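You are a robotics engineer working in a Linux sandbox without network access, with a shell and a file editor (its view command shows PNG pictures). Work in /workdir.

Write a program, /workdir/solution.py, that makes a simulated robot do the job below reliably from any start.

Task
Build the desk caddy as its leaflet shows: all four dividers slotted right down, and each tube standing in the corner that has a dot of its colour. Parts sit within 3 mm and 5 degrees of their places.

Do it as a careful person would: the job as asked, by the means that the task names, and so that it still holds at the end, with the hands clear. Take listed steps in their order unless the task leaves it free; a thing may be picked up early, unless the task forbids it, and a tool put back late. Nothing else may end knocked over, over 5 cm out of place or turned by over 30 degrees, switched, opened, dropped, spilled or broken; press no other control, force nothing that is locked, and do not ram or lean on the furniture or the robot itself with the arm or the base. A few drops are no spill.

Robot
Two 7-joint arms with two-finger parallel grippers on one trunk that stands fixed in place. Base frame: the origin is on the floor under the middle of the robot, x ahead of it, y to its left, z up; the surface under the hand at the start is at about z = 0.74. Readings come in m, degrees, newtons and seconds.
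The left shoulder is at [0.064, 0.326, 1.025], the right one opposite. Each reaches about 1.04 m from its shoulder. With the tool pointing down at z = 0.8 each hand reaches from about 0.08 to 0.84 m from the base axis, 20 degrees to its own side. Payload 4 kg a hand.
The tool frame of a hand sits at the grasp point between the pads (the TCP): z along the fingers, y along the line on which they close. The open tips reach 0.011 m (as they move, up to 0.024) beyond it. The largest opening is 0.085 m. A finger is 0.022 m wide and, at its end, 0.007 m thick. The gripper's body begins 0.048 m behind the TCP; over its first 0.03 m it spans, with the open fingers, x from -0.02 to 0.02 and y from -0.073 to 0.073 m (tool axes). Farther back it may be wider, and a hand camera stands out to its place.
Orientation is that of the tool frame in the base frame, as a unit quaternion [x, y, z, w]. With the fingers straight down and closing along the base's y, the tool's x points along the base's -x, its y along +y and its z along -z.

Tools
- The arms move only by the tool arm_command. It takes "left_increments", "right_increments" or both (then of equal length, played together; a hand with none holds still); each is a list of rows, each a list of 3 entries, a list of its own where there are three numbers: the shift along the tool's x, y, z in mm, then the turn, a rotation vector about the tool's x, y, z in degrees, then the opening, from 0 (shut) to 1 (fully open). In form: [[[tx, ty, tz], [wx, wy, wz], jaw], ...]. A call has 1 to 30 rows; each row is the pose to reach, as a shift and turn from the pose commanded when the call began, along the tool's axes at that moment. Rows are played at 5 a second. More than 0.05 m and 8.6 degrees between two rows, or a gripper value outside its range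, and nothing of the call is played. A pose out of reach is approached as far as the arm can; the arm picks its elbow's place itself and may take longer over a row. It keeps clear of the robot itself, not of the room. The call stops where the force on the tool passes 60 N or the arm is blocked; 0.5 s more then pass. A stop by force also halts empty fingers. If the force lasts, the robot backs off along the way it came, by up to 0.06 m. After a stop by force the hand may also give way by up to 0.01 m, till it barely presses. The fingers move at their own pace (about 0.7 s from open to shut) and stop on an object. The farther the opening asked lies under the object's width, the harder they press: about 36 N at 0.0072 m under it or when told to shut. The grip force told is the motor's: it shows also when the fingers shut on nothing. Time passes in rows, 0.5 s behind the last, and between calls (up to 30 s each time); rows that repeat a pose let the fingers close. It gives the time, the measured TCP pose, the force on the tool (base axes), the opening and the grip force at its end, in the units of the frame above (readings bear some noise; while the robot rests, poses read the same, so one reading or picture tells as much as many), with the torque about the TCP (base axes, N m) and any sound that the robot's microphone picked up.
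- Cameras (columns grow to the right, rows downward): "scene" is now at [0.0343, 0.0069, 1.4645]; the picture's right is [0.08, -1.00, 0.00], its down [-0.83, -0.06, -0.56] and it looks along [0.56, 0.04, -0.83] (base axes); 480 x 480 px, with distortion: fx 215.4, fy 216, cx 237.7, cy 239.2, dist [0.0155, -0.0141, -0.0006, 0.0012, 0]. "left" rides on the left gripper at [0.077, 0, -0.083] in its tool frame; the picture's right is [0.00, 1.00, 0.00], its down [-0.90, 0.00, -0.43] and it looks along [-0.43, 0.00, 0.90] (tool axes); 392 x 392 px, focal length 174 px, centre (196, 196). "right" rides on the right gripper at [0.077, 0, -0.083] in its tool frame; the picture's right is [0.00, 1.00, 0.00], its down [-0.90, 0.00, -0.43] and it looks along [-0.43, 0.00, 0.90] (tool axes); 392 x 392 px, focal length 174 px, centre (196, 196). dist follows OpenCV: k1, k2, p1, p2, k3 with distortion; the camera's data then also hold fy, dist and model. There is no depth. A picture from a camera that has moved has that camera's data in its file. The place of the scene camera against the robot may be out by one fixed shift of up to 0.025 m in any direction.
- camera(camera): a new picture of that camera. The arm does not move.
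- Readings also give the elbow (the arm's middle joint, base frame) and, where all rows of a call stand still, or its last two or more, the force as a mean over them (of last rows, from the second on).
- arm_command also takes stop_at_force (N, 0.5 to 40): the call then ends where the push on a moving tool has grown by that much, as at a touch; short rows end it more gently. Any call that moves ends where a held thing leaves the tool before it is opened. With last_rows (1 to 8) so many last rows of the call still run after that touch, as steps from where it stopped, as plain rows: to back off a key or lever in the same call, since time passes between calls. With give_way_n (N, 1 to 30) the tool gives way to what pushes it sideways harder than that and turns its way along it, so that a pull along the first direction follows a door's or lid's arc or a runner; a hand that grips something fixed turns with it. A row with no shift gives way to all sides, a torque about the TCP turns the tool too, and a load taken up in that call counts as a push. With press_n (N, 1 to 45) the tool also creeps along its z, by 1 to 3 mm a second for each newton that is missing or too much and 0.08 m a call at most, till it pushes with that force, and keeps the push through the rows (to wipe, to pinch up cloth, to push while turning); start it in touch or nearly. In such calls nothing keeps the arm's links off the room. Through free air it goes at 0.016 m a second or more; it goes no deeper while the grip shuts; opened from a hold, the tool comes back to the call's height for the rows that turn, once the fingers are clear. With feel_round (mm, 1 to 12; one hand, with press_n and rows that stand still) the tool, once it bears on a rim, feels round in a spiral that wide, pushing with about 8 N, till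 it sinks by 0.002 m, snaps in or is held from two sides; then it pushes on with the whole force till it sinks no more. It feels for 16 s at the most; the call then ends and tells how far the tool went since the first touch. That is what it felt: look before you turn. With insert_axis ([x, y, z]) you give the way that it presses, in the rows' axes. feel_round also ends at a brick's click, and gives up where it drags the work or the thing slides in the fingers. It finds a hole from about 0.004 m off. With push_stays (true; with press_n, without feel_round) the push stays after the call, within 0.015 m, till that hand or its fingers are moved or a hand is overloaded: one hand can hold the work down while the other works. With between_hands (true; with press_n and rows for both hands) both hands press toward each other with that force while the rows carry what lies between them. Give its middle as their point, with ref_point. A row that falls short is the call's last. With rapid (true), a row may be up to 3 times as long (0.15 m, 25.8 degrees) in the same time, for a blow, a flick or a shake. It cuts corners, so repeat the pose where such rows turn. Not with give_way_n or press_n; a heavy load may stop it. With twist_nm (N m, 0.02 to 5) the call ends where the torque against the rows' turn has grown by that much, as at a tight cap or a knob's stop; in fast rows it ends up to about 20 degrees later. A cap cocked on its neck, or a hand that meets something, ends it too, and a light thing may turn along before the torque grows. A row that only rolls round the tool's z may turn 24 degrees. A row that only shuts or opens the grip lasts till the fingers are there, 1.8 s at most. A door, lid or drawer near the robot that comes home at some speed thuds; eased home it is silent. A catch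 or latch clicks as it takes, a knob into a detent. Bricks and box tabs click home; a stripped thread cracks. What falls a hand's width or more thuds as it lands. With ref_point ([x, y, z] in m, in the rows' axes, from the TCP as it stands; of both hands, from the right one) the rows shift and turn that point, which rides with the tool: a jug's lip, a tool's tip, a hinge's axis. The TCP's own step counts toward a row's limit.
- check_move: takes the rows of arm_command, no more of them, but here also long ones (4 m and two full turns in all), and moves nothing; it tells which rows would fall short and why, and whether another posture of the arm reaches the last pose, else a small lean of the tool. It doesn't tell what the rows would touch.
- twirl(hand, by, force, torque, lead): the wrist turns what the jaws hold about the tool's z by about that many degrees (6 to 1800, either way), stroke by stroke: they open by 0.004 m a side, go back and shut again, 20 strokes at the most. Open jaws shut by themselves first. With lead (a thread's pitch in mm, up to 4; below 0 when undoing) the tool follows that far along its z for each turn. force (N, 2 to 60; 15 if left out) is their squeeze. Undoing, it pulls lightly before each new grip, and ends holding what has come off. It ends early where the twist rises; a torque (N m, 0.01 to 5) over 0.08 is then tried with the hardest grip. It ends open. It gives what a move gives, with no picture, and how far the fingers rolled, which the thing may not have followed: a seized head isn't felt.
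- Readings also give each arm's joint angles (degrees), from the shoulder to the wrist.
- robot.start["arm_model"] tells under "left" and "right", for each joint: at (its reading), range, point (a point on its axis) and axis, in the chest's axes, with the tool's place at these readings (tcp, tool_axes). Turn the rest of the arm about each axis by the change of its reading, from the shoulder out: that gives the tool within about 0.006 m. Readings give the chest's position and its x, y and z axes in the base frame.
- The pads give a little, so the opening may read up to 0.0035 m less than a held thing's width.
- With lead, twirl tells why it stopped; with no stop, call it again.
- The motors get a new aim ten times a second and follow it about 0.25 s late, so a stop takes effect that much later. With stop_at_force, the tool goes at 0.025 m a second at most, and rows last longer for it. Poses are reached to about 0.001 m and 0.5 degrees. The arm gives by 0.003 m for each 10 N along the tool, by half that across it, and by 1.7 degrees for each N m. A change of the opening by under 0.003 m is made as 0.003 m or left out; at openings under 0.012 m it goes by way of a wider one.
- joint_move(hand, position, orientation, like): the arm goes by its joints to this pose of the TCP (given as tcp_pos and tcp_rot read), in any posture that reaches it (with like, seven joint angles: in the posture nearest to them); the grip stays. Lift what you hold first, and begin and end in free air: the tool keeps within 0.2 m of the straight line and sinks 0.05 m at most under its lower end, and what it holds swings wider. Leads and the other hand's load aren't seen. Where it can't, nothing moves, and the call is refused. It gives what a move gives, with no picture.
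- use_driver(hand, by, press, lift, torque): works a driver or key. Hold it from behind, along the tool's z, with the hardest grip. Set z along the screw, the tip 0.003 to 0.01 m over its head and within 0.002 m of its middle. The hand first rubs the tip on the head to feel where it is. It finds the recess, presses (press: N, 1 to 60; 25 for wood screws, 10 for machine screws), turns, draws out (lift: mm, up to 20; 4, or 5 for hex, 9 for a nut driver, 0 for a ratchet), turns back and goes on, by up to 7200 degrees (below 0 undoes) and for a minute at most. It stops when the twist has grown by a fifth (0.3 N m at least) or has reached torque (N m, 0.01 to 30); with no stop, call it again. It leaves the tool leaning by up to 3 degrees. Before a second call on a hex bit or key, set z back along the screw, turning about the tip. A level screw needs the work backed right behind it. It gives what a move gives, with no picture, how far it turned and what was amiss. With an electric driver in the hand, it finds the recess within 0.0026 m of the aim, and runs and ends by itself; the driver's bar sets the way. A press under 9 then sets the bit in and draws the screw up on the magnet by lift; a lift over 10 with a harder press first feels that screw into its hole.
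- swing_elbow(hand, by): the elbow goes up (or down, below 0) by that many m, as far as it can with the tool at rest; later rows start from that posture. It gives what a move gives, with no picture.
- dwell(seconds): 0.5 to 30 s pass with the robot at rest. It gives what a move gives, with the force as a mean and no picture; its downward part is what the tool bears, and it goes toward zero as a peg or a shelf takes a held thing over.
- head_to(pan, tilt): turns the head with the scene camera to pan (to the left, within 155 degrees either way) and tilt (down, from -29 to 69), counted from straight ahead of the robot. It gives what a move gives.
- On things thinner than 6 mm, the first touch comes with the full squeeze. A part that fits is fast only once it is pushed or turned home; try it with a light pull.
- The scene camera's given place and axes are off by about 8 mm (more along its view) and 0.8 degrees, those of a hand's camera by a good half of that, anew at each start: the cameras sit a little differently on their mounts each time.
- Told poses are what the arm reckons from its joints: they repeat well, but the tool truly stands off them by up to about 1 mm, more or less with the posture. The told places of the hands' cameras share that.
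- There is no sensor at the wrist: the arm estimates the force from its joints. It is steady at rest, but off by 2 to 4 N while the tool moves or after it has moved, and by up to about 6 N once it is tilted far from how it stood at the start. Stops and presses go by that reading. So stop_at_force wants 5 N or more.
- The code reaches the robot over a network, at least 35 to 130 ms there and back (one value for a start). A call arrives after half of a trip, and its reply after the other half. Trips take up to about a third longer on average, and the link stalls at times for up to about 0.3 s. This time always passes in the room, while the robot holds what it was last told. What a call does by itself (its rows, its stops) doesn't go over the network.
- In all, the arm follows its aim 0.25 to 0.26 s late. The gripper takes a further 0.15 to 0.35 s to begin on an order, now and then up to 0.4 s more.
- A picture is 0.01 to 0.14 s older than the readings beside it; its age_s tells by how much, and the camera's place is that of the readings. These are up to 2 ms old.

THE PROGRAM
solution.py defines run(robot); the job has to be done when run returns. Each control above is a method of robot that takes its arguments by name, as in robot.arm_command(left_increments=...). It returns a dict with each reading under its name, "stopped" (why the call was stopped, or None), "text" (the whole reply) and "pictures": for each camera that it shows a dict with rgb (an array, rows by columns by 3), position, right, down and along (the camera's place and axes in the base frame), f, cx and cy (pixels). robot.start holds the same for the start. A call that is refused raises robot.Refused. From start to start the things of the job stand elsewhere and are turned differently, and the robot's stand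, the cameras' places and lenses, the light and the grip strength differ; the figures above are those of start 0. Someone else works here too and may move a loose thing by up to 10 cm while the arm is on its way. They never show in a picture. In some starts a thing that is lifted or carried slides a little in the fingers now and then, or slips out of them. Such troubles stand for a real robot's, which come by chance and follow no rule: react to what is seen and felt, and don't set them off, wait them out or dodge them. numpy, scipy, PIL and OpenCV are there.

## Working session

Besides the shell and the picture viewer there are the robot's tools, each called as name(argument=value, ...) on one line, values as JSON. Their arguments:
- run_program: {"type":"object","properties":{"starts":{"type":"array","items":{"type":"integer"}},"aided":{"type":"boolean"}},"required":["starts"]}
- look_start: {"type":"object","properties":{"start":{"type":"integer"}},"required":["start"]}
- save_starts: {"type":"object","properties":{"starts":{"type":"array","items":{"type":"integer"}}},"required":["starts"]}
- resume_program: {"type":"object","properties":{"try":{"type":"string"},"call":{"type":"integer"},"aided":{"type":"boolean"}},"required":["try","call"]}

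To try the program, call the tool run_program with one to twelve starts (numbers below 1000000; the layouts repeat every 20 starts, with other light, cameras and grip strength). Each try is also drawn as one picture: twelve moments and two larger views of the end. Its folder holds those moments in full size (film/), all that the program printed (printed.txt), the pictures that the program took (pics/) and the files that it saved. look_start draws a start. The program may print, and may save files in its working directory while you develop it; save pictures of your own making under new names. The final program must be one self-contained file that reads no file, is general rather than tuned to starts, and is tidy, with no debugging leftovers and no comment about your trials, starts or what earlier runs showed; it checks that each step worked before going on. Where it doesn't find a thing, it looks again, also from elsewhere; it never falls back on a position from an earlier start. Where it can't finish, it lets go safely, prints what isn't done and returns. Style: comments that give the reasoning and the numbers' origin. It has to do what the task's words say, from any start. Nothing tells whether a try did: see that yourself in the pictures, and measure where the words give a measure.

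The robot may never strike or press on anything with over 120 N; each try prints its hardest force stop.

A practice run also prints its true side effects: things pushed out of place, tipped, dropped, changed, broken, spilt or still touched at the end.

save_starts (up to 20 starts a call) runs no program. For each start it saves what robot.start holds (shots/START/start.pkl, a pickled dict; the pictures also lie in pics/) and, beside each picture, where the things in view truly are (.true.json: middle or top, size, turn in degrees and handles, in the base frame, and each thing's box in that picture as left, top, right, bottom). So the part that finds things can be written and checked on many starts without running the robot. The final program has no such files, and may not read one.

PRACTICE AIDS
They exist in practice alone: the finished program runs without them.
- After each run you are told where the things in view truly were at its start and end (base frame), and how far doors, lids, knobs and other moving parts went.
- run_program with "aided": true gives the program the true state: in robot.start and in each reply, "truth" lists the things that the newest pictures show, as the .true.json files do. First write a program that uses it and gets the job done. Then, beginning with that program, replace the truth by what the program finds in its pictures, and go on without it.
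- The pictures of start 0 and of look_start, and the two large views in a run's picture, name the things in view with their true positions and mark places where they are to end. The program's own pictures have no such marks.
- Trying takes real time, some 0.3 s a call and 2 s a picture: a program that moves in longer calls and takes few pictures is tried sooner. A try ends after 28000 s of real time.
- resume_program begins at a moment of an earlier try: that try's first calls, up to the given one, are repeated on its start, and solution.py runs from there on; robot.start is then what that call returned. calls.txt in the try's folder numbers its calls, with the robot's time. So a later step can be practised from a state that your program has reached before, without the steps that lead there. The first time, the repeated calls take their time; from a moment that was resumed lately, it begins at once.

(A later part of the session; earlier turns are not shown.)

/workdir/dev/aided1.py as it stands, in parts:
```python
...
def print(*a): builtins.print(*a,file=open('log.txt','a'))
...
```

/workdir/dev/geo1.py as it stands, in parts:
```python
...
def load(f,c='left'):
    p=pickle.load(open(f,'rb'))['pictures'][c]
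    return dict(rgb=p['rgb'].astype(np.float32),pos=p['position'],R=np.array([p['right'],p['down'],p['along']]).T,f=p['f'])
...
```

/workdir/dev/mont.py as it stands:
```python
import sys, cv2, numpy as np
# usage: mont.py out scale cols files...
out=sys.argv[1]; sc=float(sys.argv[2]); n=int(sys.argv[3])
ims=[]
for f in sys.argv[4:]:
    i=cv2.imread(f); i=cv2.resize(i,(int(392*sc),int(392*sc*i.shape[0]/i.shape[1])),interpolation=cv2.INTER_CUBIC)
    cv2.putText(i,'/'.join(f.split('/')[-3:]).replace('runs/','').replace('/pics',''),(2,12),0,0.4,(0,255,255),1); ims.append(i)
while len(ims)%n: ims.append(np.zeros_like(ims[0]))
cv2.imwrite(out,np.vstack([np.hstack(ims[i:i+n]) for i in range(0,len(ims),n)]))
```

View /tmp/a.png

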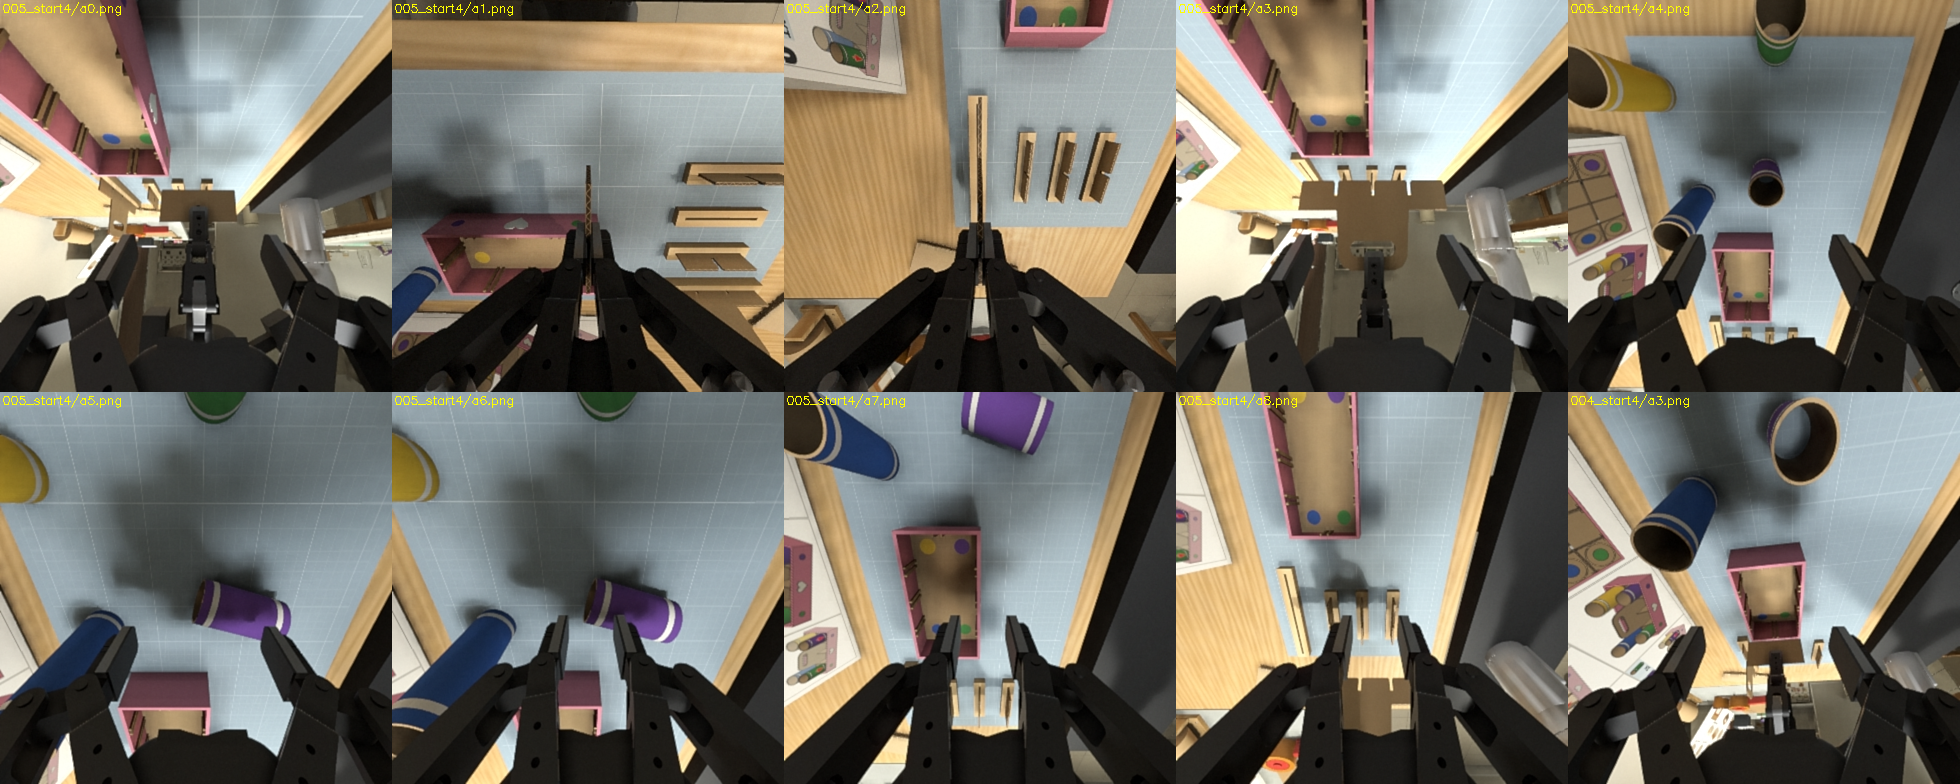

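```bash
cd /workdir && P=runs/007_start0/pics; python3 dev/mont.py /tmp/a.png 1.0 5 $P/{009,013,019,023,041,045,079,085,089,092}_left.png $P/{101,104,106,108,112,116,119,130,135,139}_right.png; grep -n "LOST\|left the" runs/00[78]*/log.txt | cut -c1-260
```

```text
runs/007_start4/log.txt:8:   OFF left time: 27.0 left_tcp_pos: [0.4552, -0.1046, 0.8576] left_tcp_rot: [1.0, 0.0, 0.001, 0.002] left_ft_force: [-1.6, 0.7, 0.7] left_ft_torque: [-0.26, -0.1 stopped in row 13 (left hand): the held thing left the tool; the comman
runs/007_start4/log.txt:9:short hover  t=27.0 inhand [ -8. -19.  65.] tilt 33 yaw -7.0 at [0.447, -0.086, 0.793] w 0.0 23.6 ['stopped in row 13 (left hand): the held thing left the tool; the commanded pose is now the measured one']
runs/007_start4/log.txt:10:LOST [{'name': 'short divider', 'centre': [0.462, 0.204, 0.769], 'size': [0.092, 0.003, 0.041], 'yaw': -90.0, 'tilt': 0, 'foot_top_z': [0.749, 0.79]}, {'name': 'short divider', 'centre': [0.402, 0.204, 0.769], 'size': [0.092, 0.003, 
runs/007_start7/log.txt:8:   OFF left time: 26.7 left_tcp_pos: [0.43, 0.1016, 0.8547] left_tcp_rot: [0.867, -0.499, -0.001, 0.0] left_ft_force: [0.1, -0.4, 0.2] left_ft_torque: [-0.12, 0.0 stopped in row 5 (left hand): the held thing left the tool; the command
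runs/007_start7/log.txt:9:short hover  t=26.7 inhand [-65.  -7.  92.] tilt 90 yaw -88.0 at [0.403, 0.161, 0.763] w 0.0 28.4 ['stopped in row 5 (left hand): the held thing left the tool; the commanded pose is now the measured one']
runs/007_start7/log.txt:10:LOST [{'name': 'short divider', 'centre': [0.512, 0.204, 0.769], 'size': [0.092, 0.003, 0.041], 'yaw': -90.0, 'tilt': 0, 'foot_top_z': [0.749, 0.79]}, {'name': 'short divider', 'centre': [0.452, 0.204, 0.769], 'size': [0.092, 0.003, 
runs/007_start7/log.txt:16:   OFF left time: 39.8 left_tcp_pos: [0.5017, -0.0556, 0.8548] left_tcp_rot: [1.0, -0.002, -0.002, 0.0] left_ft_force: [2.1, 1.4, -0.7] left_ft_torque: [-0.21, 0. stopped in row 12 (left hand): the held thing left the tool; the comma
runs/007_start7/log.txt:17:short hover  t=39.8 inhand [ -5. -18.  62.] tilt 33 yaw -6.0 at [0.497, -0.038, 0.793] w 0.0 30.6 ['stopped in row 12 (left hand): the held thing left the tool; the commanded pose is now the measured one']
runs/007_start7/log.txt:18:LOST [{'name': 'short divider', 'centre': [0.512, 0.204, 0.769], 'size': [0.092, 0.003, 0.041], 'yaw': -90.0, 'tilt': 0, 'foot_top_z': [0.749, 0.79]}, {'name': 'short divider', 'centre': [0.497, -0.038, 0.793], 'size': [0.092, 0.003,
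runs/007_start7/log.txt:24:   OFF left time: 51.7 left_tcp_pos: [0.5119, 0.2042, 0.8669] left_tcp_rot: [0.708, -0.707, 0.0, -0.001] left_ft_force: [-0.5, 0.6, -1.0] left_ft_torque: [0.08, - stopped in row 1 (left hand): the held thing left the tool; the comman
runs/007_start7/log.txt:25:LOST [{'name': 'short divider', 'centre': [0.488, 0.201, 0.759], 'size': [0.092, 0.003, 0.041], 'yaw': -93.0, 'tilt': 110, 'foot_top_z': [0.749, 0.768]}, {'name': 'short divider', 'centre': [0.497, -0.038, 0.793], 'size': [0.092, 0.0
runs/007_start7/log.txt:68:   OFF right time: 127.8 left_tcp_pos: [0.3505, 0.4005, 0.9995] left_tcp_rot: [-0.707, 0.707, 0.001, -0.001] left_ft_force: [1.0, 1.3, -0.4] left_ft_torque: [-0.36 stopped in row 3 (right hand): the held thing left the tool; the comm
runs/007_start7/log.txt:69:purple over   t=127.8 inhand [-28.  53. 161.] tilt 0 yaw -64.0 at [0.449, -0.183, 0.789] w 0.0329 0.1 ['stopped in row 3 (right hand): the held thing left the tool; the commanded pose is now the measured one']
runs/008_start12/log.txt:8:   OFF left stopped in row 12 (left hand): the held thing left the tool; the commanded pose is now the measured one [ 3.4  1.1 -0.6] [ 0.2 -0.1  0.5] [0.5, 0.3, 0.2] [42.9, 66.0, 19.0, 31.1, -17.2, 84.3, -33.6]
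runs/008_start12/log.txt:9:short hover  t=27.5 inhand [-14. -11.  73.] tilt 88 yaw -10.0 at [0.591, -0.092, 0.778] w 0.0 33.8 ['stopped in row 12 (left hand): the held thing left the tool; the commanded pose is now the measured one']
runs/008_start12/log.txt:10:LOST [([0.612, 0.204, 0.769], -90.0, 0), ([0.552, 0.204, 0.769], -90.0, 0), ([0.591, -0.092, 0.778], -10.0, 88)]
runs/008_start12/log.txt:27:   OFF left stopped in row 5 (left hand): the held thing left the tool; the commanded pose is now the measured one [  6.7 141.9  -0.8] [  0.    0.1 -59.9] [0.8, 0.9, 1.3] [25.5, 47.0, 11.6, 72.2, -9.5, 61.7, 47.0]
runs/008_start12/log.txt:28:short hover  t=66.4 inhand [-33. -22.  70.] tilt 0 yaw -77.0 at [0.611, 0.174, 0.781] w 0.0 33.6 ['stopped in row 5 (left hand): the held thing left the tool; the commanded pose is now the measured one']
runs/008_start12/log.txt:29:LOST [([0.611, 0.174, 0.781], -77.0, 0), ([0.602, -0.056, 0.773], 0.0, 0), ([0.593, -0.099, 0.778], -12.0, 85)]
runs/008_start12/log.txt:48:   OFF right stopped in row 6 (right hand): the held thing left the tool; the commanded pose is now the measured one [ 16.1 -44.5   0.2] [-0.2 -0.2 -0.7] [-0.4, -1.7, -1.3] [8.1, 45.6, -16.7, 56.6, 12.4, 79.2, -22.9]
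runs/008_start12/log.txt:49:yellow over   t=108.4 inhand [ 27.  78. 150.] tilt 0 yaw -47.0 at [0.669, -0.251, 0.804] w 0.0376 0.0 ['stopped in row 6 (right hand): the held thing left the tool; the commanded pose is now the measured one']
runs/008_start14/log.txt:30:   OFF left stopped in row 8 (left hand): the held thing left the tool; the commanded pose is now the measured one [ 4.  75.7 -0.4] [  0.    0.2 -31.6] [0.3, 0.3, -1.8] [36.9, 36.5, 26.6, 97.6, -20.0, 50.9, 29.6]
runs/008_start14/log.txt:31:short hover  t=74.2 inhand [-24. -11. 100.] tilt 90 yaw -48.0 at [0.491, 0.192, 0.751] w 0.0 16.9 ['stopped in row 8 (left hand): the held thing left the tool; the commanded pose is now the measured one']
runs/008_start14/log.txt:32:LOST [([0.491, 0.192, 0.751], -48.0, 90), ([0.503, 0.045, 0.773], 0.0, 0), ([0.503, -0.003, 0.773], 0.0, 0)]
runs/008_start24/log.txt:78:   OFF right stopped in row 7 (right hand): the held thing left the tool; the commanded pose is now the measured one [-0.3 -0.2  0.2] [-0.1 -0.  -0.2] [0.2, -0.5, 0.1] [-4.5, 14.9, -16.6, 110.5, 5.2, 55.3, -4.8]
runs/008_start24/log.txt:79:purple lift   t=168.8 inhand [  0.  -0. 155.] tilt 0 yaw 52.0 at [0.415, -0.273, 0.789] w 0.0382 0.0 ['stopped in row 7 (right hand): the held thing left the tool; the commanded pose is now the measured one']
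runs/008_start7/log.txt:8:   OFF left stopped in row 1 (left hand): the held thing left the tool; the commanded pose is now the measured one [   1.4   -1.  -105.3] [-0.2 -0.3  0.2] [0.9, 0.6, -1.3] [16.0, 23.0, -6.0, 119.4, 3.9, 37.5, 65.2]
runs/008_start7/log.txt:9:LOST [([0.512, 0.204, 0.769], -90.0, 0), ([0.452, 0.204, 0.769], -90.0, 0), ([0.372, 0.203, 0.759], -90.0, 115)]
runs/008_start7/log.txt:15:   OFF left stopped in row 12 (left hand): the held thing left the tool; the commanded pose is now the measured one [0.1 0.3 0.3] [0.3 0.  0.2] [0.5, 1.3, 0.0] [50.1, 48.1, 17.9, 70.9, -14.5, 63.4, -31.4]
runs/008_start7/log.txt:16:short hover  t=36.2 inhand [-13. -47.  73.] tilt 81 yaw -22.0 at [0.489, -0.009, 0.779] w 0.0 31.0 ['stopped in row 12 (left hand): the held thing left the tool; the commanded pose is now the measured one']
runs/008_start7/log.txt:17:LOST [([0.512, 0.204, 0.769], -90.0, 0), ([0.489, -0.009, 0.779], -22.0, 81), ([0.372, 0.203, 0.759], -90.0, 115)]
```

View /tmp/a.png

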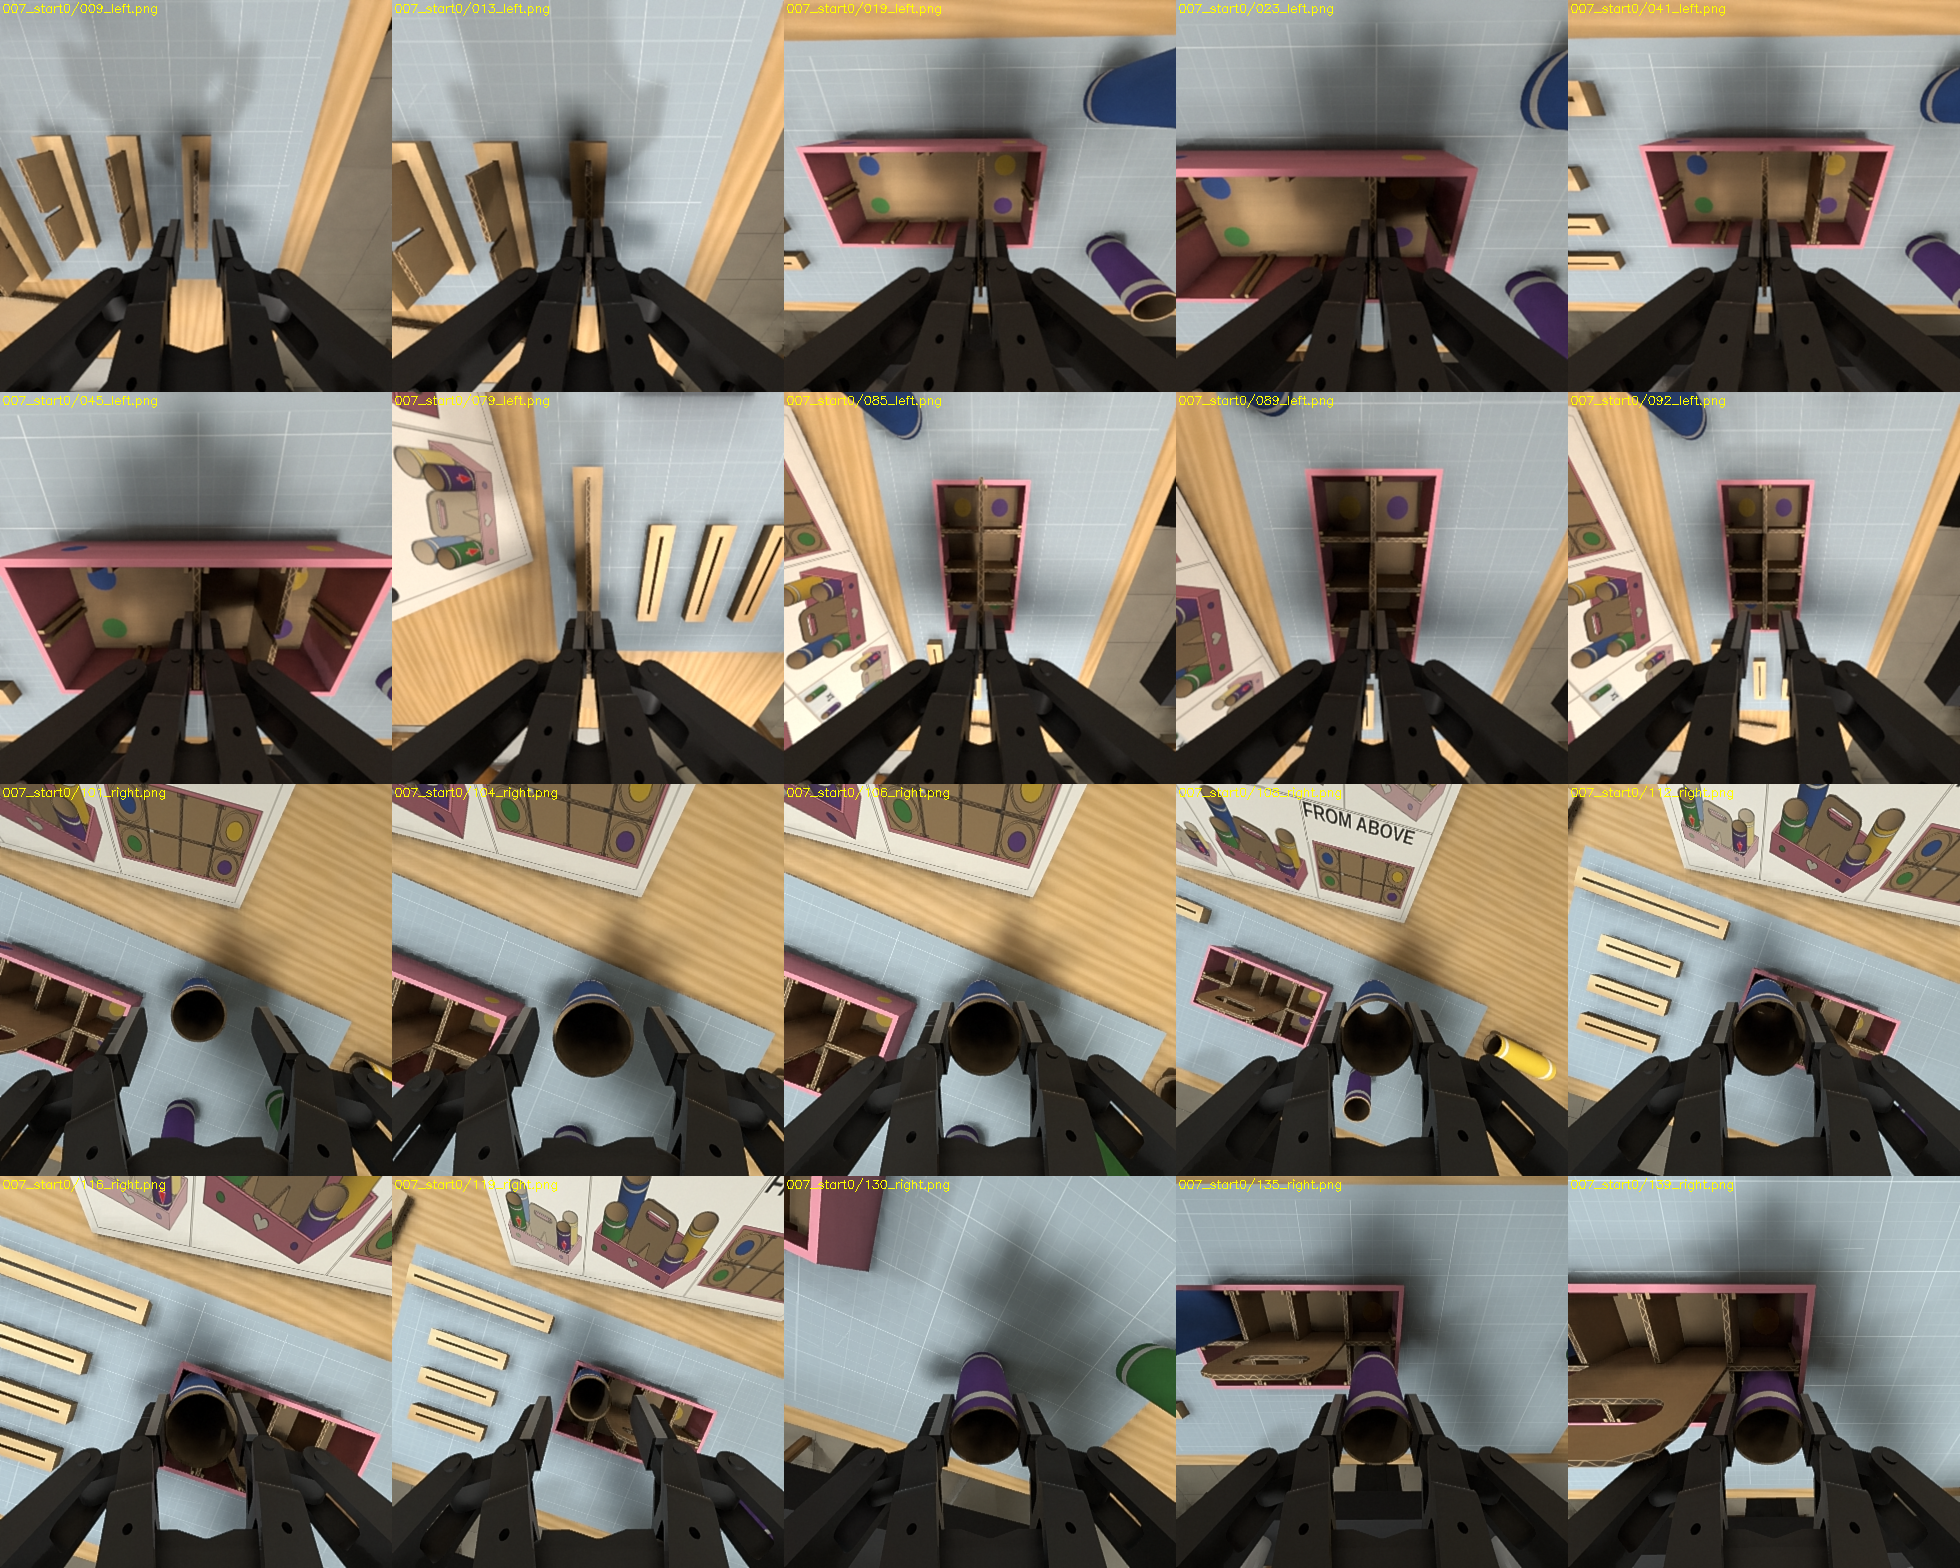

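```bash
cd /workdir && python3 - <<'E'
import pickle,numpy as np,cv2,json
print(cv2.__version__, hasattr(cv2,'createLineSegmentDetector'))
s=pickle.load(open('shots/0/start.pkl','rb'))
print(s.keys())
for a in ('left','right'):
    m=s['arm_model'][a]
    print({k:v for k,v in m.items() if k!='joints'} if isinstance(m,dict) else m)
    if isinstance(m,dict) and 'joints' in m:
        for j in m['joints']: print(j)
print({k:(v if k!='rgb' else v.shape) for k,v in s['pictures']['scene'].items()})
print({k:(v if k!='rgb' else v.shape) for k,v in s['pictures']['left'].items()})
print(open('runs/007_start0/pics/009_left.json').read())
for i in range(20):
    T=json.load(open(f'shots/{i}/pics/000_scene.true.json'))['things']
    sh=[t for t in T if t['name']=='caddy shell'][0]['centre']
    print(i,sh,[(t['name'][:3],np.round(np.array(t['centre'][:2])-sh[:2],2).tolist(),t['tilt'],t['yaw'] if t['tilt'] else '') for t in T if 'tube' in t['name']])
E
python3 dev/mont.py /tmp/a.png 1.2 4 shots/{1,2,3,4,5,7,11,12}/pics/000_scene.png
```

```text
4.12.0 True
dict_keys(['stopped', 'text', 'time', 'left_tcp_pos', 'left_tcp_rot', 'left_ft_force', 'left_ft_torque', 'left_grip_width', 'left_grasp_force', 'left_joint angles', 'left_elbow', 'right_tcp_pos', 'right_tcp_rot', 'right_ft_force', 'right_ft_torque', 'right_grip_width', 'right_grasp_force', 'right_joint angles', 'right_elbow', 'chest position', 'chest axes', 'head pan, tilt', 'pictures', 'arm_model'])
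{'at': [136.6, -44.05, 79.54, 85.27, 44.1, 100.61, 129.08], 'range': [[-175.0, 175.0], [-126.0, 126.0], [-175.0, 175.0], [2.0, 145.0], [-175.0, 175.0], [-117.0, 117.0], [-175.0, 175.0]], 'point': [[0.06, 0.33, -0.1284], [0.0637, 0.3261, 0.0], [0.1744, 0.422, 0.1512], [0.2766, 0.5202, 0.3068], [0.4018, 0.3591, 0.3497], [0.4674, 0.2783, 0.3693], [0.4674, 0.2781, 0.2018]], 'axis': [[0.0, 0.0, -1.0], [0.6871, -0.7266, 0.0], [0.5052, 0.4777, 0.7187], [0.6382, 0.3538, -0.6838], [0.6206, -0.762, 0.185], [0.7754, 0.6315, 0.0002], [0.0008, -0.0006, -1.0]], 'slides': [False, False, False, False, False, False, False], 'tcp': [0.4675, 0.278, 0.0598], 'tool_axes': [[-1.0, -0.0014, -0.0008], [-0.0014, 1.0, -0.0006], [0.0008, -0.0006, -1.0]]}
{'at': [4.04, 21.98, -36.89, 80.89, 13.19, 81.49, 139.17], 'range': [[-175.0, 175.0], [-126.0, 126.0], [-175.0, 175.0], [2.0, 145.0], [-175.0, 175.0], [-117.0, 117.0], [-175.0, 175.0]], 'point': [[0.06, -0.33, -0.1284], [0.0604, -0.3354, 0.0], [0.1394, -0.3362, 0.1951], [0.214, -0.3258, 0.3916], [0.366, -0.1861, 0.362], [0.4451, -0.1174, 0.3462], [0.445, -0.1175, 0.1788]], 'axis': [[0.0, 0.0, 1.0], [-0.0705, 0.9975, 0.0], [-0.3734, -0.0264, -0.9273], [-0.6116, 0.7586, 0.2247], [-0.7479, -0.647, 0.1488], [-0.6544, 0.7562, -0.0009], [0.0001, 0.0013, 1.0]], 'slides': [False, False, False, False, False, False, False], 'tcp': [0.445, -0.1177, 0.0367], 'tool_axes': [[-1.0, -0.0007, 0.0001], [-0.0007, 1.0, -0.0013], [-0.0001, -0.0013, -1.0]]}
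{'position': array([0.0343, 0.0069, 1.4645]), 'right': array([ 0.0765, -0.9971,  0.    ]), 'down': array([-0.8283, -0.0635, -0.5567]), 'along': array([ 0.5551,  0.0426, -0.8307]), 'f': 215.4, 'cx': 237.7, 'cy': 239.2, 'fy': 216.0, 'dist': array([ 0.0155, -0.0141, -0.0006,  0.0012,  0.    ]), 'model': 'radial', 'age_s': 0.11, 'rgb': (480, 480, 3)}
{'position': array([0.3909, 0.2778, 1.1674]), 'right': array([-1.4e-03,  1.0e+00, -2.0e-04]), 'down': array([0.9023, 0.0014, 0.4312]), 'along': array([ 4.312e-01,  4.000e-04, -9.023e-01]), 'f': 174.0, 'cx': 196.0, 'cy': 196.0, 'age_s': 0.115, 'rgb': (392, 392, 3)}
{"position": [0.4925, 0.277, 0.9125], "right": [-1.0, 0.0014, 0.0033], "down": [0.0027, 0.9012, 0.4335], "along": [-0.0023, 0.4335, -0.9012], "f": 174.0, "cx": 196.0, "cy": 196.0, "age_s": 0.124}
0 [0.602, 0.094, 0.772] [('blu', [0.09, -0.16], 0, ''), ('yel', [0.07, -0.46], 90, -3.0), ('gre', [-0.02, -0.34], 0, ''), ('pur', [-0.09, -0.21], 0, '')]
1 [0.502, 0.094, 0.772] [('blu', [0.1, -0.17], 0, ''), ('yel', [0.05, -0.28], 0, ''), ('gre', [-0.01, -0.35], 0, ''), ('pur', [-0.06, -0.15], 0, '')]
2 [0.552, 0.144, 0.772] [('blu', [0.09, -0.16], 0, ''), ('yel', [0.14, -0.46], 90, 19.0), ('gre', [-0.05, -0.44], 90, 0.0), ('pur', [-0.08, -0.19], 0, '')]
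3 [0.452, 0.144, 0.772] [('blu', [0.06, -0.18], 0, ''), ('yel', [0.1, -0.35], 0, ''), ('gre', [-0.09, -0.36], 0, ''), ('pur', [-0.08, -0.21], 0, '')]
4 [0.452, -0.056, 0.772] [('blu', [0.07, -0.17], 0, ''), ('yel', [0.1, -0.32], 0, ''), ('gre', [-0.05, -0.37], 0, ''), ('pur', [-0.04, -0.22], 0, '')]
5 [0.502, 0.094, 0.772] [('blu', [0.1, -0.14], 0, ''), ('yel', [0.2, -0.28], 90, -88.0), ('gre', [-0.08, -0.31], 0, ''), ('pur', [-0.02, -0.22], 0, '')]
6 [0.502, 0.044, 0.772] [('blu', [0.07, -0.16], 0, ''), ('yel', [0.09, -0.35], 0, ''), ('gre', [-0.01, -0.45], 90, -5.0), ('pur', [-0.03, -0.17], 0, '')]
7 [0.502, -0.056, 0.772] [('blu', [0.07, -0.19], 0, ''), ('yel', [0.12, -0.32], 0, ''), ('gre', [-0.01, -0.44], 90, 5.0), ('pur', [-0.08, -0.18], 0, '')]
8 [0.552, 0.044, 0.772] [('blu', [0.07, -0.19], 0, ''), ('yel', [0.12, -0.32], 0, ''), ('gre', [-0.05, -0.34], 0, ''), ('pur', [-0.07, -0.19], 0, '')]
9 [0.552, 0.144, 0.772] [('blu', [0.07, -0.19], 0, ''), ('yel', [0.21, -0.3], 90, 90.0), ('gre', [-0.06, -0.31], 0, ''), ('pur', [-0.03, -0.16], 0, '')]
10 [0.652, -0.056, 0.772] [('blu', [0.06, -0.16], 0, ''), ('yel', [0.07, -0.36], 0, ''), ('gre', [-0.02, -0.27], 0, ''), ('pur', [-0.09, -0.18], 0, '')]
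11 [0.652, 0.144, 0.772] [('blu', [0.1, -0.21], 0, ''), ('yel', [0.09, -0.35], 0, ''), ('gre', [-0.04, -0.34], 0, ''), ('pur', [-0.07, -0.18], 0, '')]
12 [0.602, -0.056, 0.772] [('blu', [0.09, -0.15], 0, ''), ('yel', [0.11, -0.32], 0, ''), ('gre', [-0.02, -0.35], 0, ''), ('pur', [-0.08, -0.23], 0, '')]
13 [0.552, -0.056, 0.772] [('blu', [0.08, -0.22], 0, ''), ('yel', [0.06, -0.3], 0, ''), ('gre', [-0.04, -0.36], 0, ''), ('pur', [-0.08, -0.14], 0, '')]
14 [0.502, 0.044, 0.772] [('blu', [0.1, -0.16], 0, ''), ('yel', [0.08, -0.28], 0, ''), ('gre', [-0.02, -0.33], 0, ''), ('pur', [-0.09, -0.23], 0, '')]
15 [0.552, 0.094, 0.772] [('blu', [0.1, -0.08], 0, ''), ('yel', [0.21, -0.28], 90, 87.0), ('gre', [-0.04, -0.27], 0, ''), ('pur', [-0.08, -0.17], 0, '')]
16 [0.502, 0.044, 0.772] [('blu', [0.07, -0.19], 0, ''), ('yel', [0.11, -0.47], 90, -178.0), ('gre', [-0.08, -0.36], 0, ''), ('pur', [-0.02, -0.15], 0, '')]
17 [0.602, 0.044, 0.772] [('blu', [0.07, -0.21], 0, ''), ('yel', [0.12, -0.29], 0, ''), ('gre', [-0.05, -0.38], 0, ''), ('pur', [-0.09, -0.24], 0, '')]
18 [0.552, 0.094, 0.772] [('blu', [0.1, -0.13], 0, ''), ('yel', [0.06, -0.29], 0, ''), ('gre', [-0.07, -0.33], 0, ''), ('pur', [-0.07, -0.15], 0, '')]
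19 [0.552, 0.094, 0.772] [('blu', [0.07, -0.16], 0, ''), ('yel', [0.13, -0.27], 0, ''), ('gre', [-0.08, -0.31], 0, ''), ('pur', [-0.02, -0.14], 0, '')]
```

View /tmp/a.png

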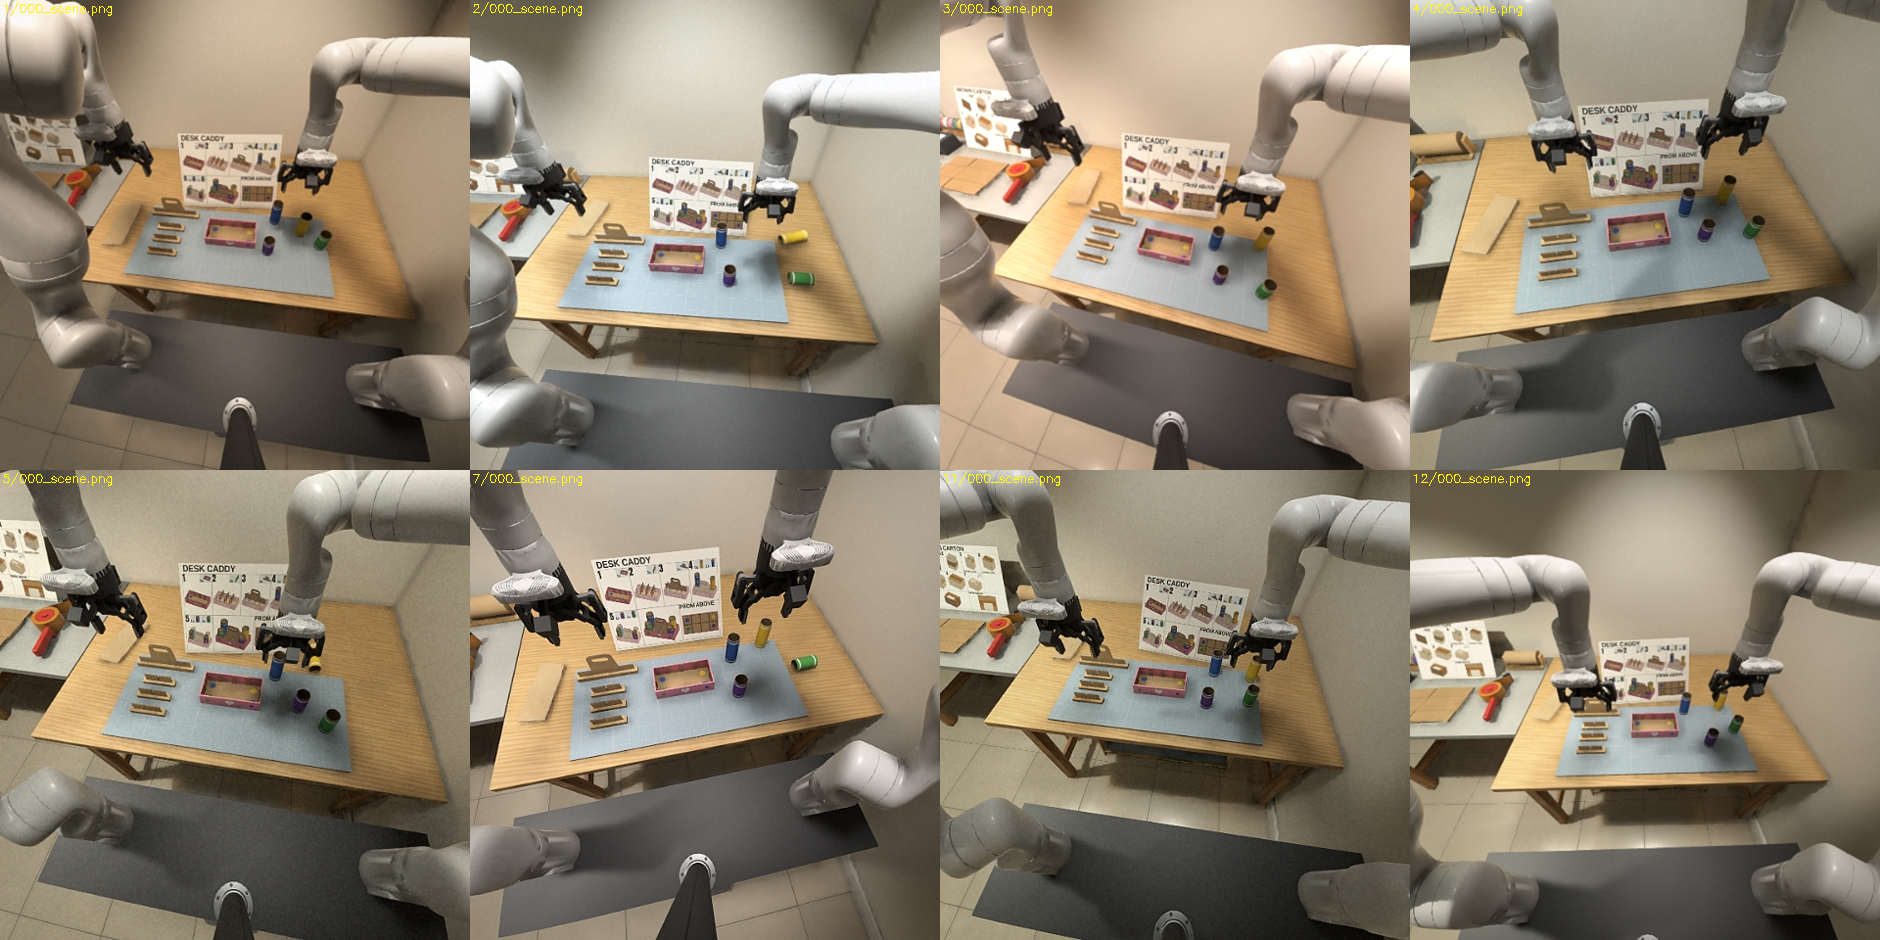

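```bash
cd /workdir && python3 - <<'E'
import pickle,numpy as np,cv2,json
out=[]
for i in (2,5,7,12):
    s=pickle.load(open(f'shots/{i}/start.pkl','rb')); p=s['pictures']['scene']
    T=json.load(open(f'shots/{i}/pics/000_scene.true.json'))['things']
    sh=[t for t in T if t['name']=='caddy shell'][0]['centre']
    X,Y=np.meshgrid(np.arange(0.6,-0.4,-0.002),np.arange(0.8,-0.9,-0.002),indexing='ij')
    P=np.stack([X+sh[0],Y+sh[1],np.full_like(X,0.74)],-1)
    q=(P-p['position'])@np.array([p['right'],p['down'],p['along']]).T
    x,y=q[...,0]/q[...,2],q[...,1]/q[...,2]; r=x*x+y*y; k=p['dist']; d=1+k[0]*r+k[1]*r*r
    u=(x*d+2*k[2]*x*y+k[3]*(r+2*x*x))*p['f']+p['cx']-.5; v=(y*d+k[2]*(r+2*y*y)+2*k[3]*x*y)*p['fy']+p['cy']-.5
    a=cv2.remap(p['rgb'],u.astype('f4'),v.astype('f4'),cv2.INTER_CUBIC)
    a[::50,::5]=255; a[::5,::50]=255
    out.append(a)
cv2.imwrite('/tmp/a.png',np.vstack([np.hstack(out[:2]),np.hstack(out[2:])])[...,::-1])
E
cat shots/2/pics/000_right.true.json | python3 -c "
import json,sys
for t in json.load(sys.stdin)['things']: print(t)" | cut -c1-250; grep -h -o '"name": "[a-z ]*"' -r shots/*/pics/*.true.json | sort | uniq -c
```

```text
{'name': 'short divider', 'centre': [0.562, 0.404, 0.769], 'size': [0.092, 0.003, 0.041], 'yaw': -90.0, 'tilt': 0, 'foot_top_z': [0.749, 0.79]}
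{'name': 'short divider', 'centre': [0.502, 0.404, 0.769], 'size': [0.092, 0.003, 0.041], 'yaw': -90.0, 'tilt': 0, 'foot_top_z': [0.749, 0.79]}
{'name': 'short divider', 'centre': [0.442, 0.404, 0.769], 'size': [0.092, 0.003, 0.041], 'yaw': -90.0, 'tilt': 0, 'foot_top_z': [0.749, 0.79]}
{'name': 'long handle divider', 'centre': [0.635, 0.404, 0.805], 'size': [0.189, 0.003, 0.112], 'yaw': -90.0, 'tilt': 2, 'foot_top_z': [0.749, 0.861]}
{'name': 'blue paper tube', 'centre': [0.647, -0.017, 0.804], 'size': [0.042, 0.042, 0.11], 'yaw': -123.0, 'tilt': 0, 'foot_top_z': [0.749, 0.859], 'box': [234, 197, 267, 243]}
{'name': 'yellow paper tube', 'centre': [0.696, -0.312, 0.76], 'size': [0.042, 0.042, 0.11], 'yaw': 19.0, 'tilt': 90, 'foot_top_z': [0.735, 0.786], 'box': [91, 211, 143, 241]}
{'name': 'green paper tube', 'centre': [0.499, -0.3, 0.76], 'size': [0.042, 0.042, 0.08], 'yaw': 0.0, 'tilt': 90, 'foot_top_z': [0.735, 0.786], 'box': [73, 128, 128, 152]}
{'name': 'purple paper tube', 'centre': [0.474, -0.049, 0.789], 'size': [0.042, 0.042, 0.08], 'yaw': 110.0, 'tilt': 0, 'foot_top_z': [0.749, 0.829], 'box': [225, 112, 263, 144]}
{'name': 'caddy shell', 'centre': [0.552, 0.144, 0.772], 'size': [0.198, 0.101, 0.046], 'yaw': -90.0, 'tilt': 0, 'foot_top_z': [0.749, 0.795], 'box': [274, 139, 392, 197]}
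{'name': 'desk caddy project board', 'centre': [0.512, 0.144, 0.752], 'size': [0.76, 0.34, 0.025], 'yaw': -90.0, 'tilt': 0, 'foot_top_z': [0.74, 0.765], 'box': [123, 31, 392, 219]}
{'name': 'desk caddy leaflet', 'centre': [0.812, 0.084, 0.873], 'size': [0.42, 0.193, 0.265], 'yaw': -93.0, 'tilt': 0, 'foot_top_z': [0.74, 1.005], 'box': [194, 225, 392, 392]}
{'name': 'cardboard base', 'centre': [0.781, 0.6, 0.745], 'size': [0.106, 0.238, 0.01], 'yaw': 89.0, 'tilt': 0, 'foot_top_z': [0.74, 0.75]}
     60 "name": "blue paper tube"
     60 "name": "caddy shell"
     24 "name": "cardboard base"
     39 "name": "desk caddy leaflet"
     60 "name": "desk caddy project board"
     60 "name": "green paper tube"
     60 "name": "long handle divider"
     60 "name": "purple paper tube"
    180 "name": "short divider"
     60 "name": "yellow paper tube"
```

View /tmp/a.png

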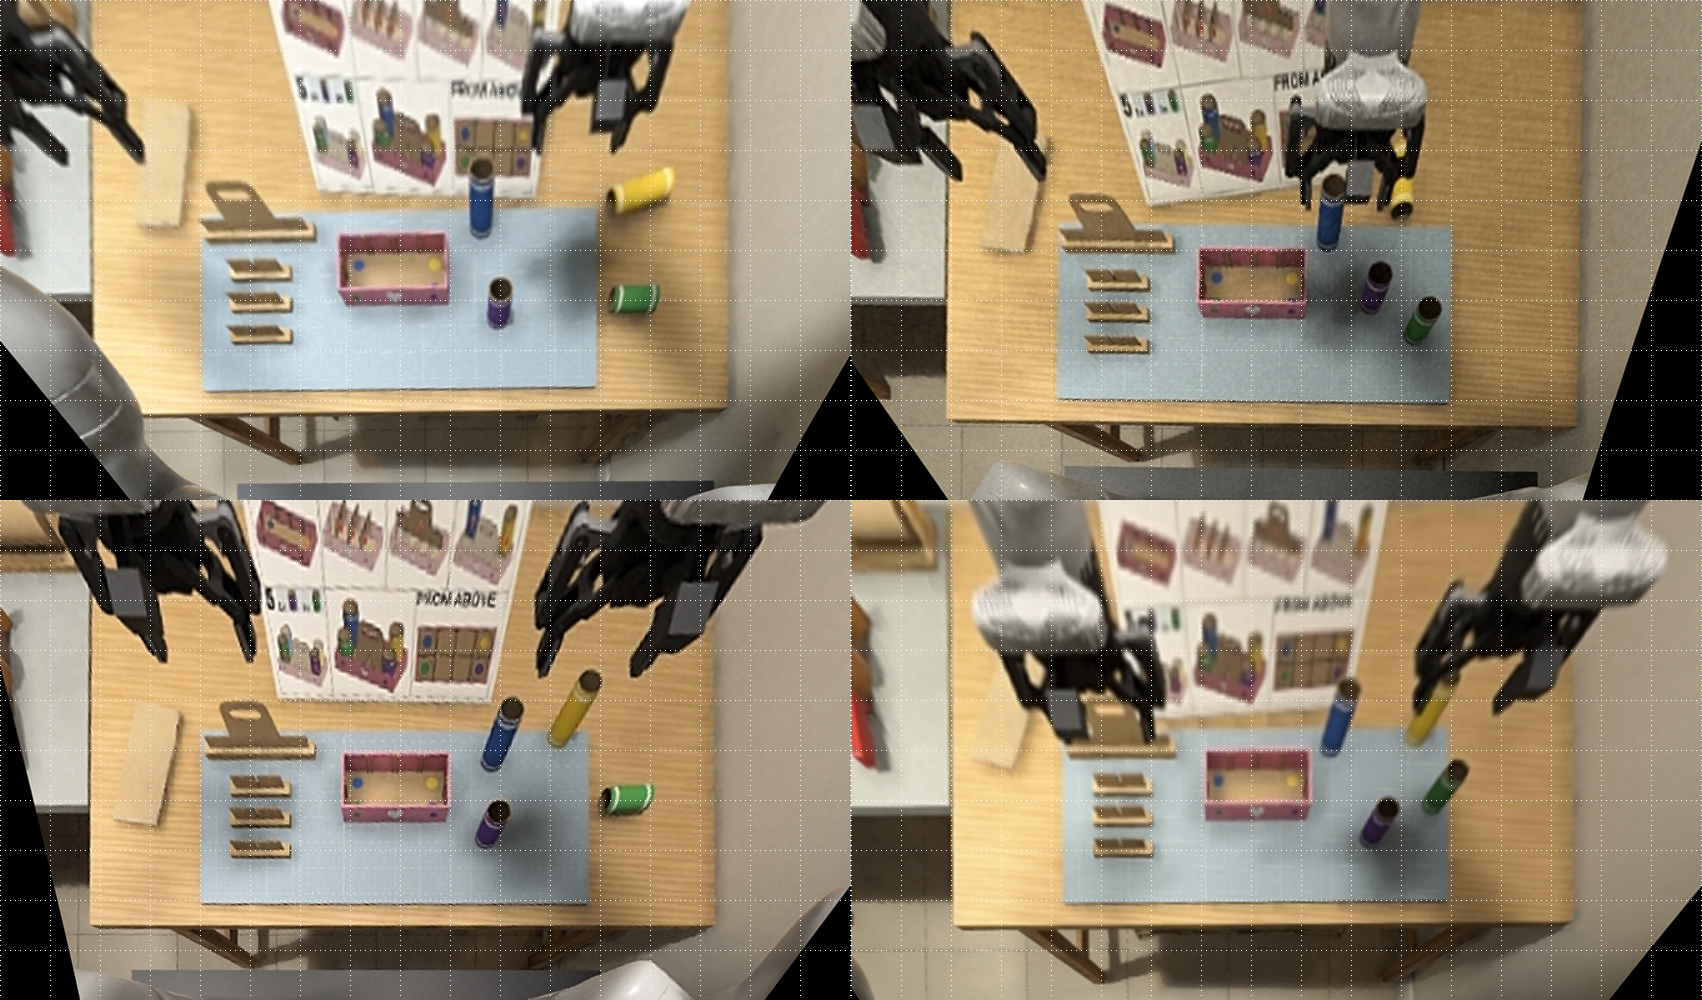

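```bash
cd /workdir && cat > dev/col.py <<'E'
import pickle,numpy as np,cv2,json
from scipy.ndimage import map_coordinates
np.set_printoptions(precision=2,suppress=True,linewidth=200)
D={}
for i in range(20):
    s=pickle.load(open(f'shots/{i}/start.pkl','rb'))
    T=json.load(open(f'shots/{i}/pics/000_scene.true.json'))['things']
    sh=np.array([t for t in T if t['name']=='caddy shell'][0]['centre'])
    for c in ('scene','right','left'):
        p=s['pictures'][c]; R=np.array([p['right'],p['down'],p['along']]).T
        def col(P):
            q=(np.array(P)-p['position'])@R; uv=q[:2]/q[2]*p['f']+[p['cx']-.5,p['cy']-.5]
            if (uv<3).any() or (uv>p['rgb'].shape[0]-4).any(): return None
            u,v=np.round(uv).astype(int); a=np.median(p['rgb'][v-1:v+2,u-1:u+2].reshape(-1,3),0)
            return a if a.max()>45 else None
        pts={'mat':[sh[0]-0.15,sh[1]+(0.1 if c=='left' else -0.05),0.749],'wood':[sh[0]-0.15,sh[1]+(0.46 if c=='left' else -0.55),0.74],'floor':[sh[0]+0.01,sh[1],0.753],'wall':[sh[0]-0.05,sh[1]-0.035,0.772]}
        for t in T:
            if 'tube' in t['name']: pts[t['name'][:6]+('L' if t['tilt'] else '')]=np.array(t['centre'])-[0,0,0.01]
        for k,P in pts.items():
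            a=col(P)
            if a is not None: D.setdefault((k,c=='scene'),[]).append(a)
for k in sorted(D):
    a=np.array(D[k]); l=np.log(a+8); ch=np.c_[l[:,0]-l[:,1],l[:,2]-l[:,1]]
    print(k,len(a),np.median(a,0),'a',np.percentile(ch[:,0],[5,25,50,75,95]),'b',np.percentile(ch[:,1],[5,25,50,75,95]))
E
python3 dev/col.py; python3 - <<'E'
import cv2,numpy as np
i=cv2.imread('/workdir/runs/005_start4/a7.png'); a=cv2.resize(i[0:110,0:280],None,fx=5,fy=5,interpolation=cv2.INTER_CUBIC)
i=cv2.imread('/workdir/runs/003_start4/div2.png'); b=cv2.resize(i[0:330,50:330],None,fx=5,fy=5,interpolation=cv2.INTER_CUBIC)
cv2.imwrite('/tmp/a.png',np.vstack([a,b[:1000]]))
E
```

```text
('blue p', False) 33 [33. 54. 91.] a [-0.46 -0.42 -0.4  -0.38 -0.18] b [0.22 0.45 0.48 0.51 0.53]
('blue p', True) 20 [33.  52.  85.5] a [-0.47 -0.41 -0.39 -0.32  0.02] b [-0.02  0.43  0.46  0.49  0.53]
('floor', False) 39 [197. 161. 112.] a [0.15 0.17 0.19 0.22 0.25] b [-0.37 -0.35 -0.32 -0.29 -0.26]
('floor', True) 20 [189.5 151.5 109. ] a [0.16 0.18 0.2  0.24 0.29] b [-0.35 -0.34 -0.31 -0.27 -0.02]
('green ', False) 16 [78.5 84.  62.5] a [-0.56 -0.21 -0.07 -0.01  0.14] b [-0.63 -0.44 -0.29 -0.23 -0.12]
('green ', True) 15 [40. 74. 36.] a [-0.61 -0.56 -0.54 -0.31 -0.08] b [-0.7  -0.65 -0.58 -0.45 -0.18]
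('green L', False) 3 [ 72. 136.  65.] a [-0.58 -0.55 -0.51 -0.49 -0.48] b [-0.69 -0.69 -0.68 -0.63 -0.59]
('green L', True) 3 [ 74. 104.  65.] a [-0.49 -0.26  0.01  0.11  0.19] b [-0.63 -0.52 -0.37 -0.37 -0.37]
('mat', False) 39 [180. 193. 193.] a [-0.1  -0.08 -0.06 -0.04 -0.01] b [-0.03 -0.01  0.02  0.03  0.07]
('mat', True) 20 [169.  179.  179.5] a [-0.09 -0.08 -0.06 -0.03 -0.  ] b [-0.04 -0.01  0.02  0.03  0.05]
('purple', False) 30 [71.5 59.5 80. ] a [-0.07 -0.02  0.16  0.37  0.46] b [-0.07 -0.02  0.05  0.61  0.65]
('purple', True) 20 [58.5 39.5 72. ] a [0.07 0.21 0.34 0.36 0.42] b [0.04 0.22 0.56 0.62 0.67]
('wall', False) 39 [124.  85.  97.] a [0.02 0.31 0.39 0.42 0.45] b [-0.02  0.03  0.07  0.11  0.15]
('wall', True) 20 [117.   75.5  84.5] a [-0.05  0.34  0.4   0.42  0.5 ] b [0.01 0.04 0.08 0.11 0.14]
('wood', False) 32 [202.  164.5 111.5] a [0.13 0.17 0.2  0.22 0.24] b [-0.45 -0.41 -0.37 -0.31 -0.27]
('wood', True) 20 [167.5 136.   85. ] a [0.19 0.21 0.23 0.25 0.29] b [-0.49 -0.44 -0.42 -0.41 -0.37]
('yellow', False) 15 [126.  93.  27.] a [0.17 0.19 0.2  0.23 0.3 ] b [-1.22 -1.19 -1.14 -1.11 -0.86]
('yellow', True) 13 [116.  87.  24.] a [0.16 0.2  0.21 0.24 0.27] b [-1.26 -1.15 -1.11 -1.07 -0.81]
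('yellowL', False) 7 [214. 172.  56.] a [0.07 0.12 0.19 0.21 0.23] b [-1.14 -1.11 -0.57 -0.37 -0.23]
('yellowL', True) 5 [121.  97.  58.] a [0.07 0.08 0.16 0.21 0.22] b [-1.12 -1.07 -0.38 -0.15 -0.09]
```

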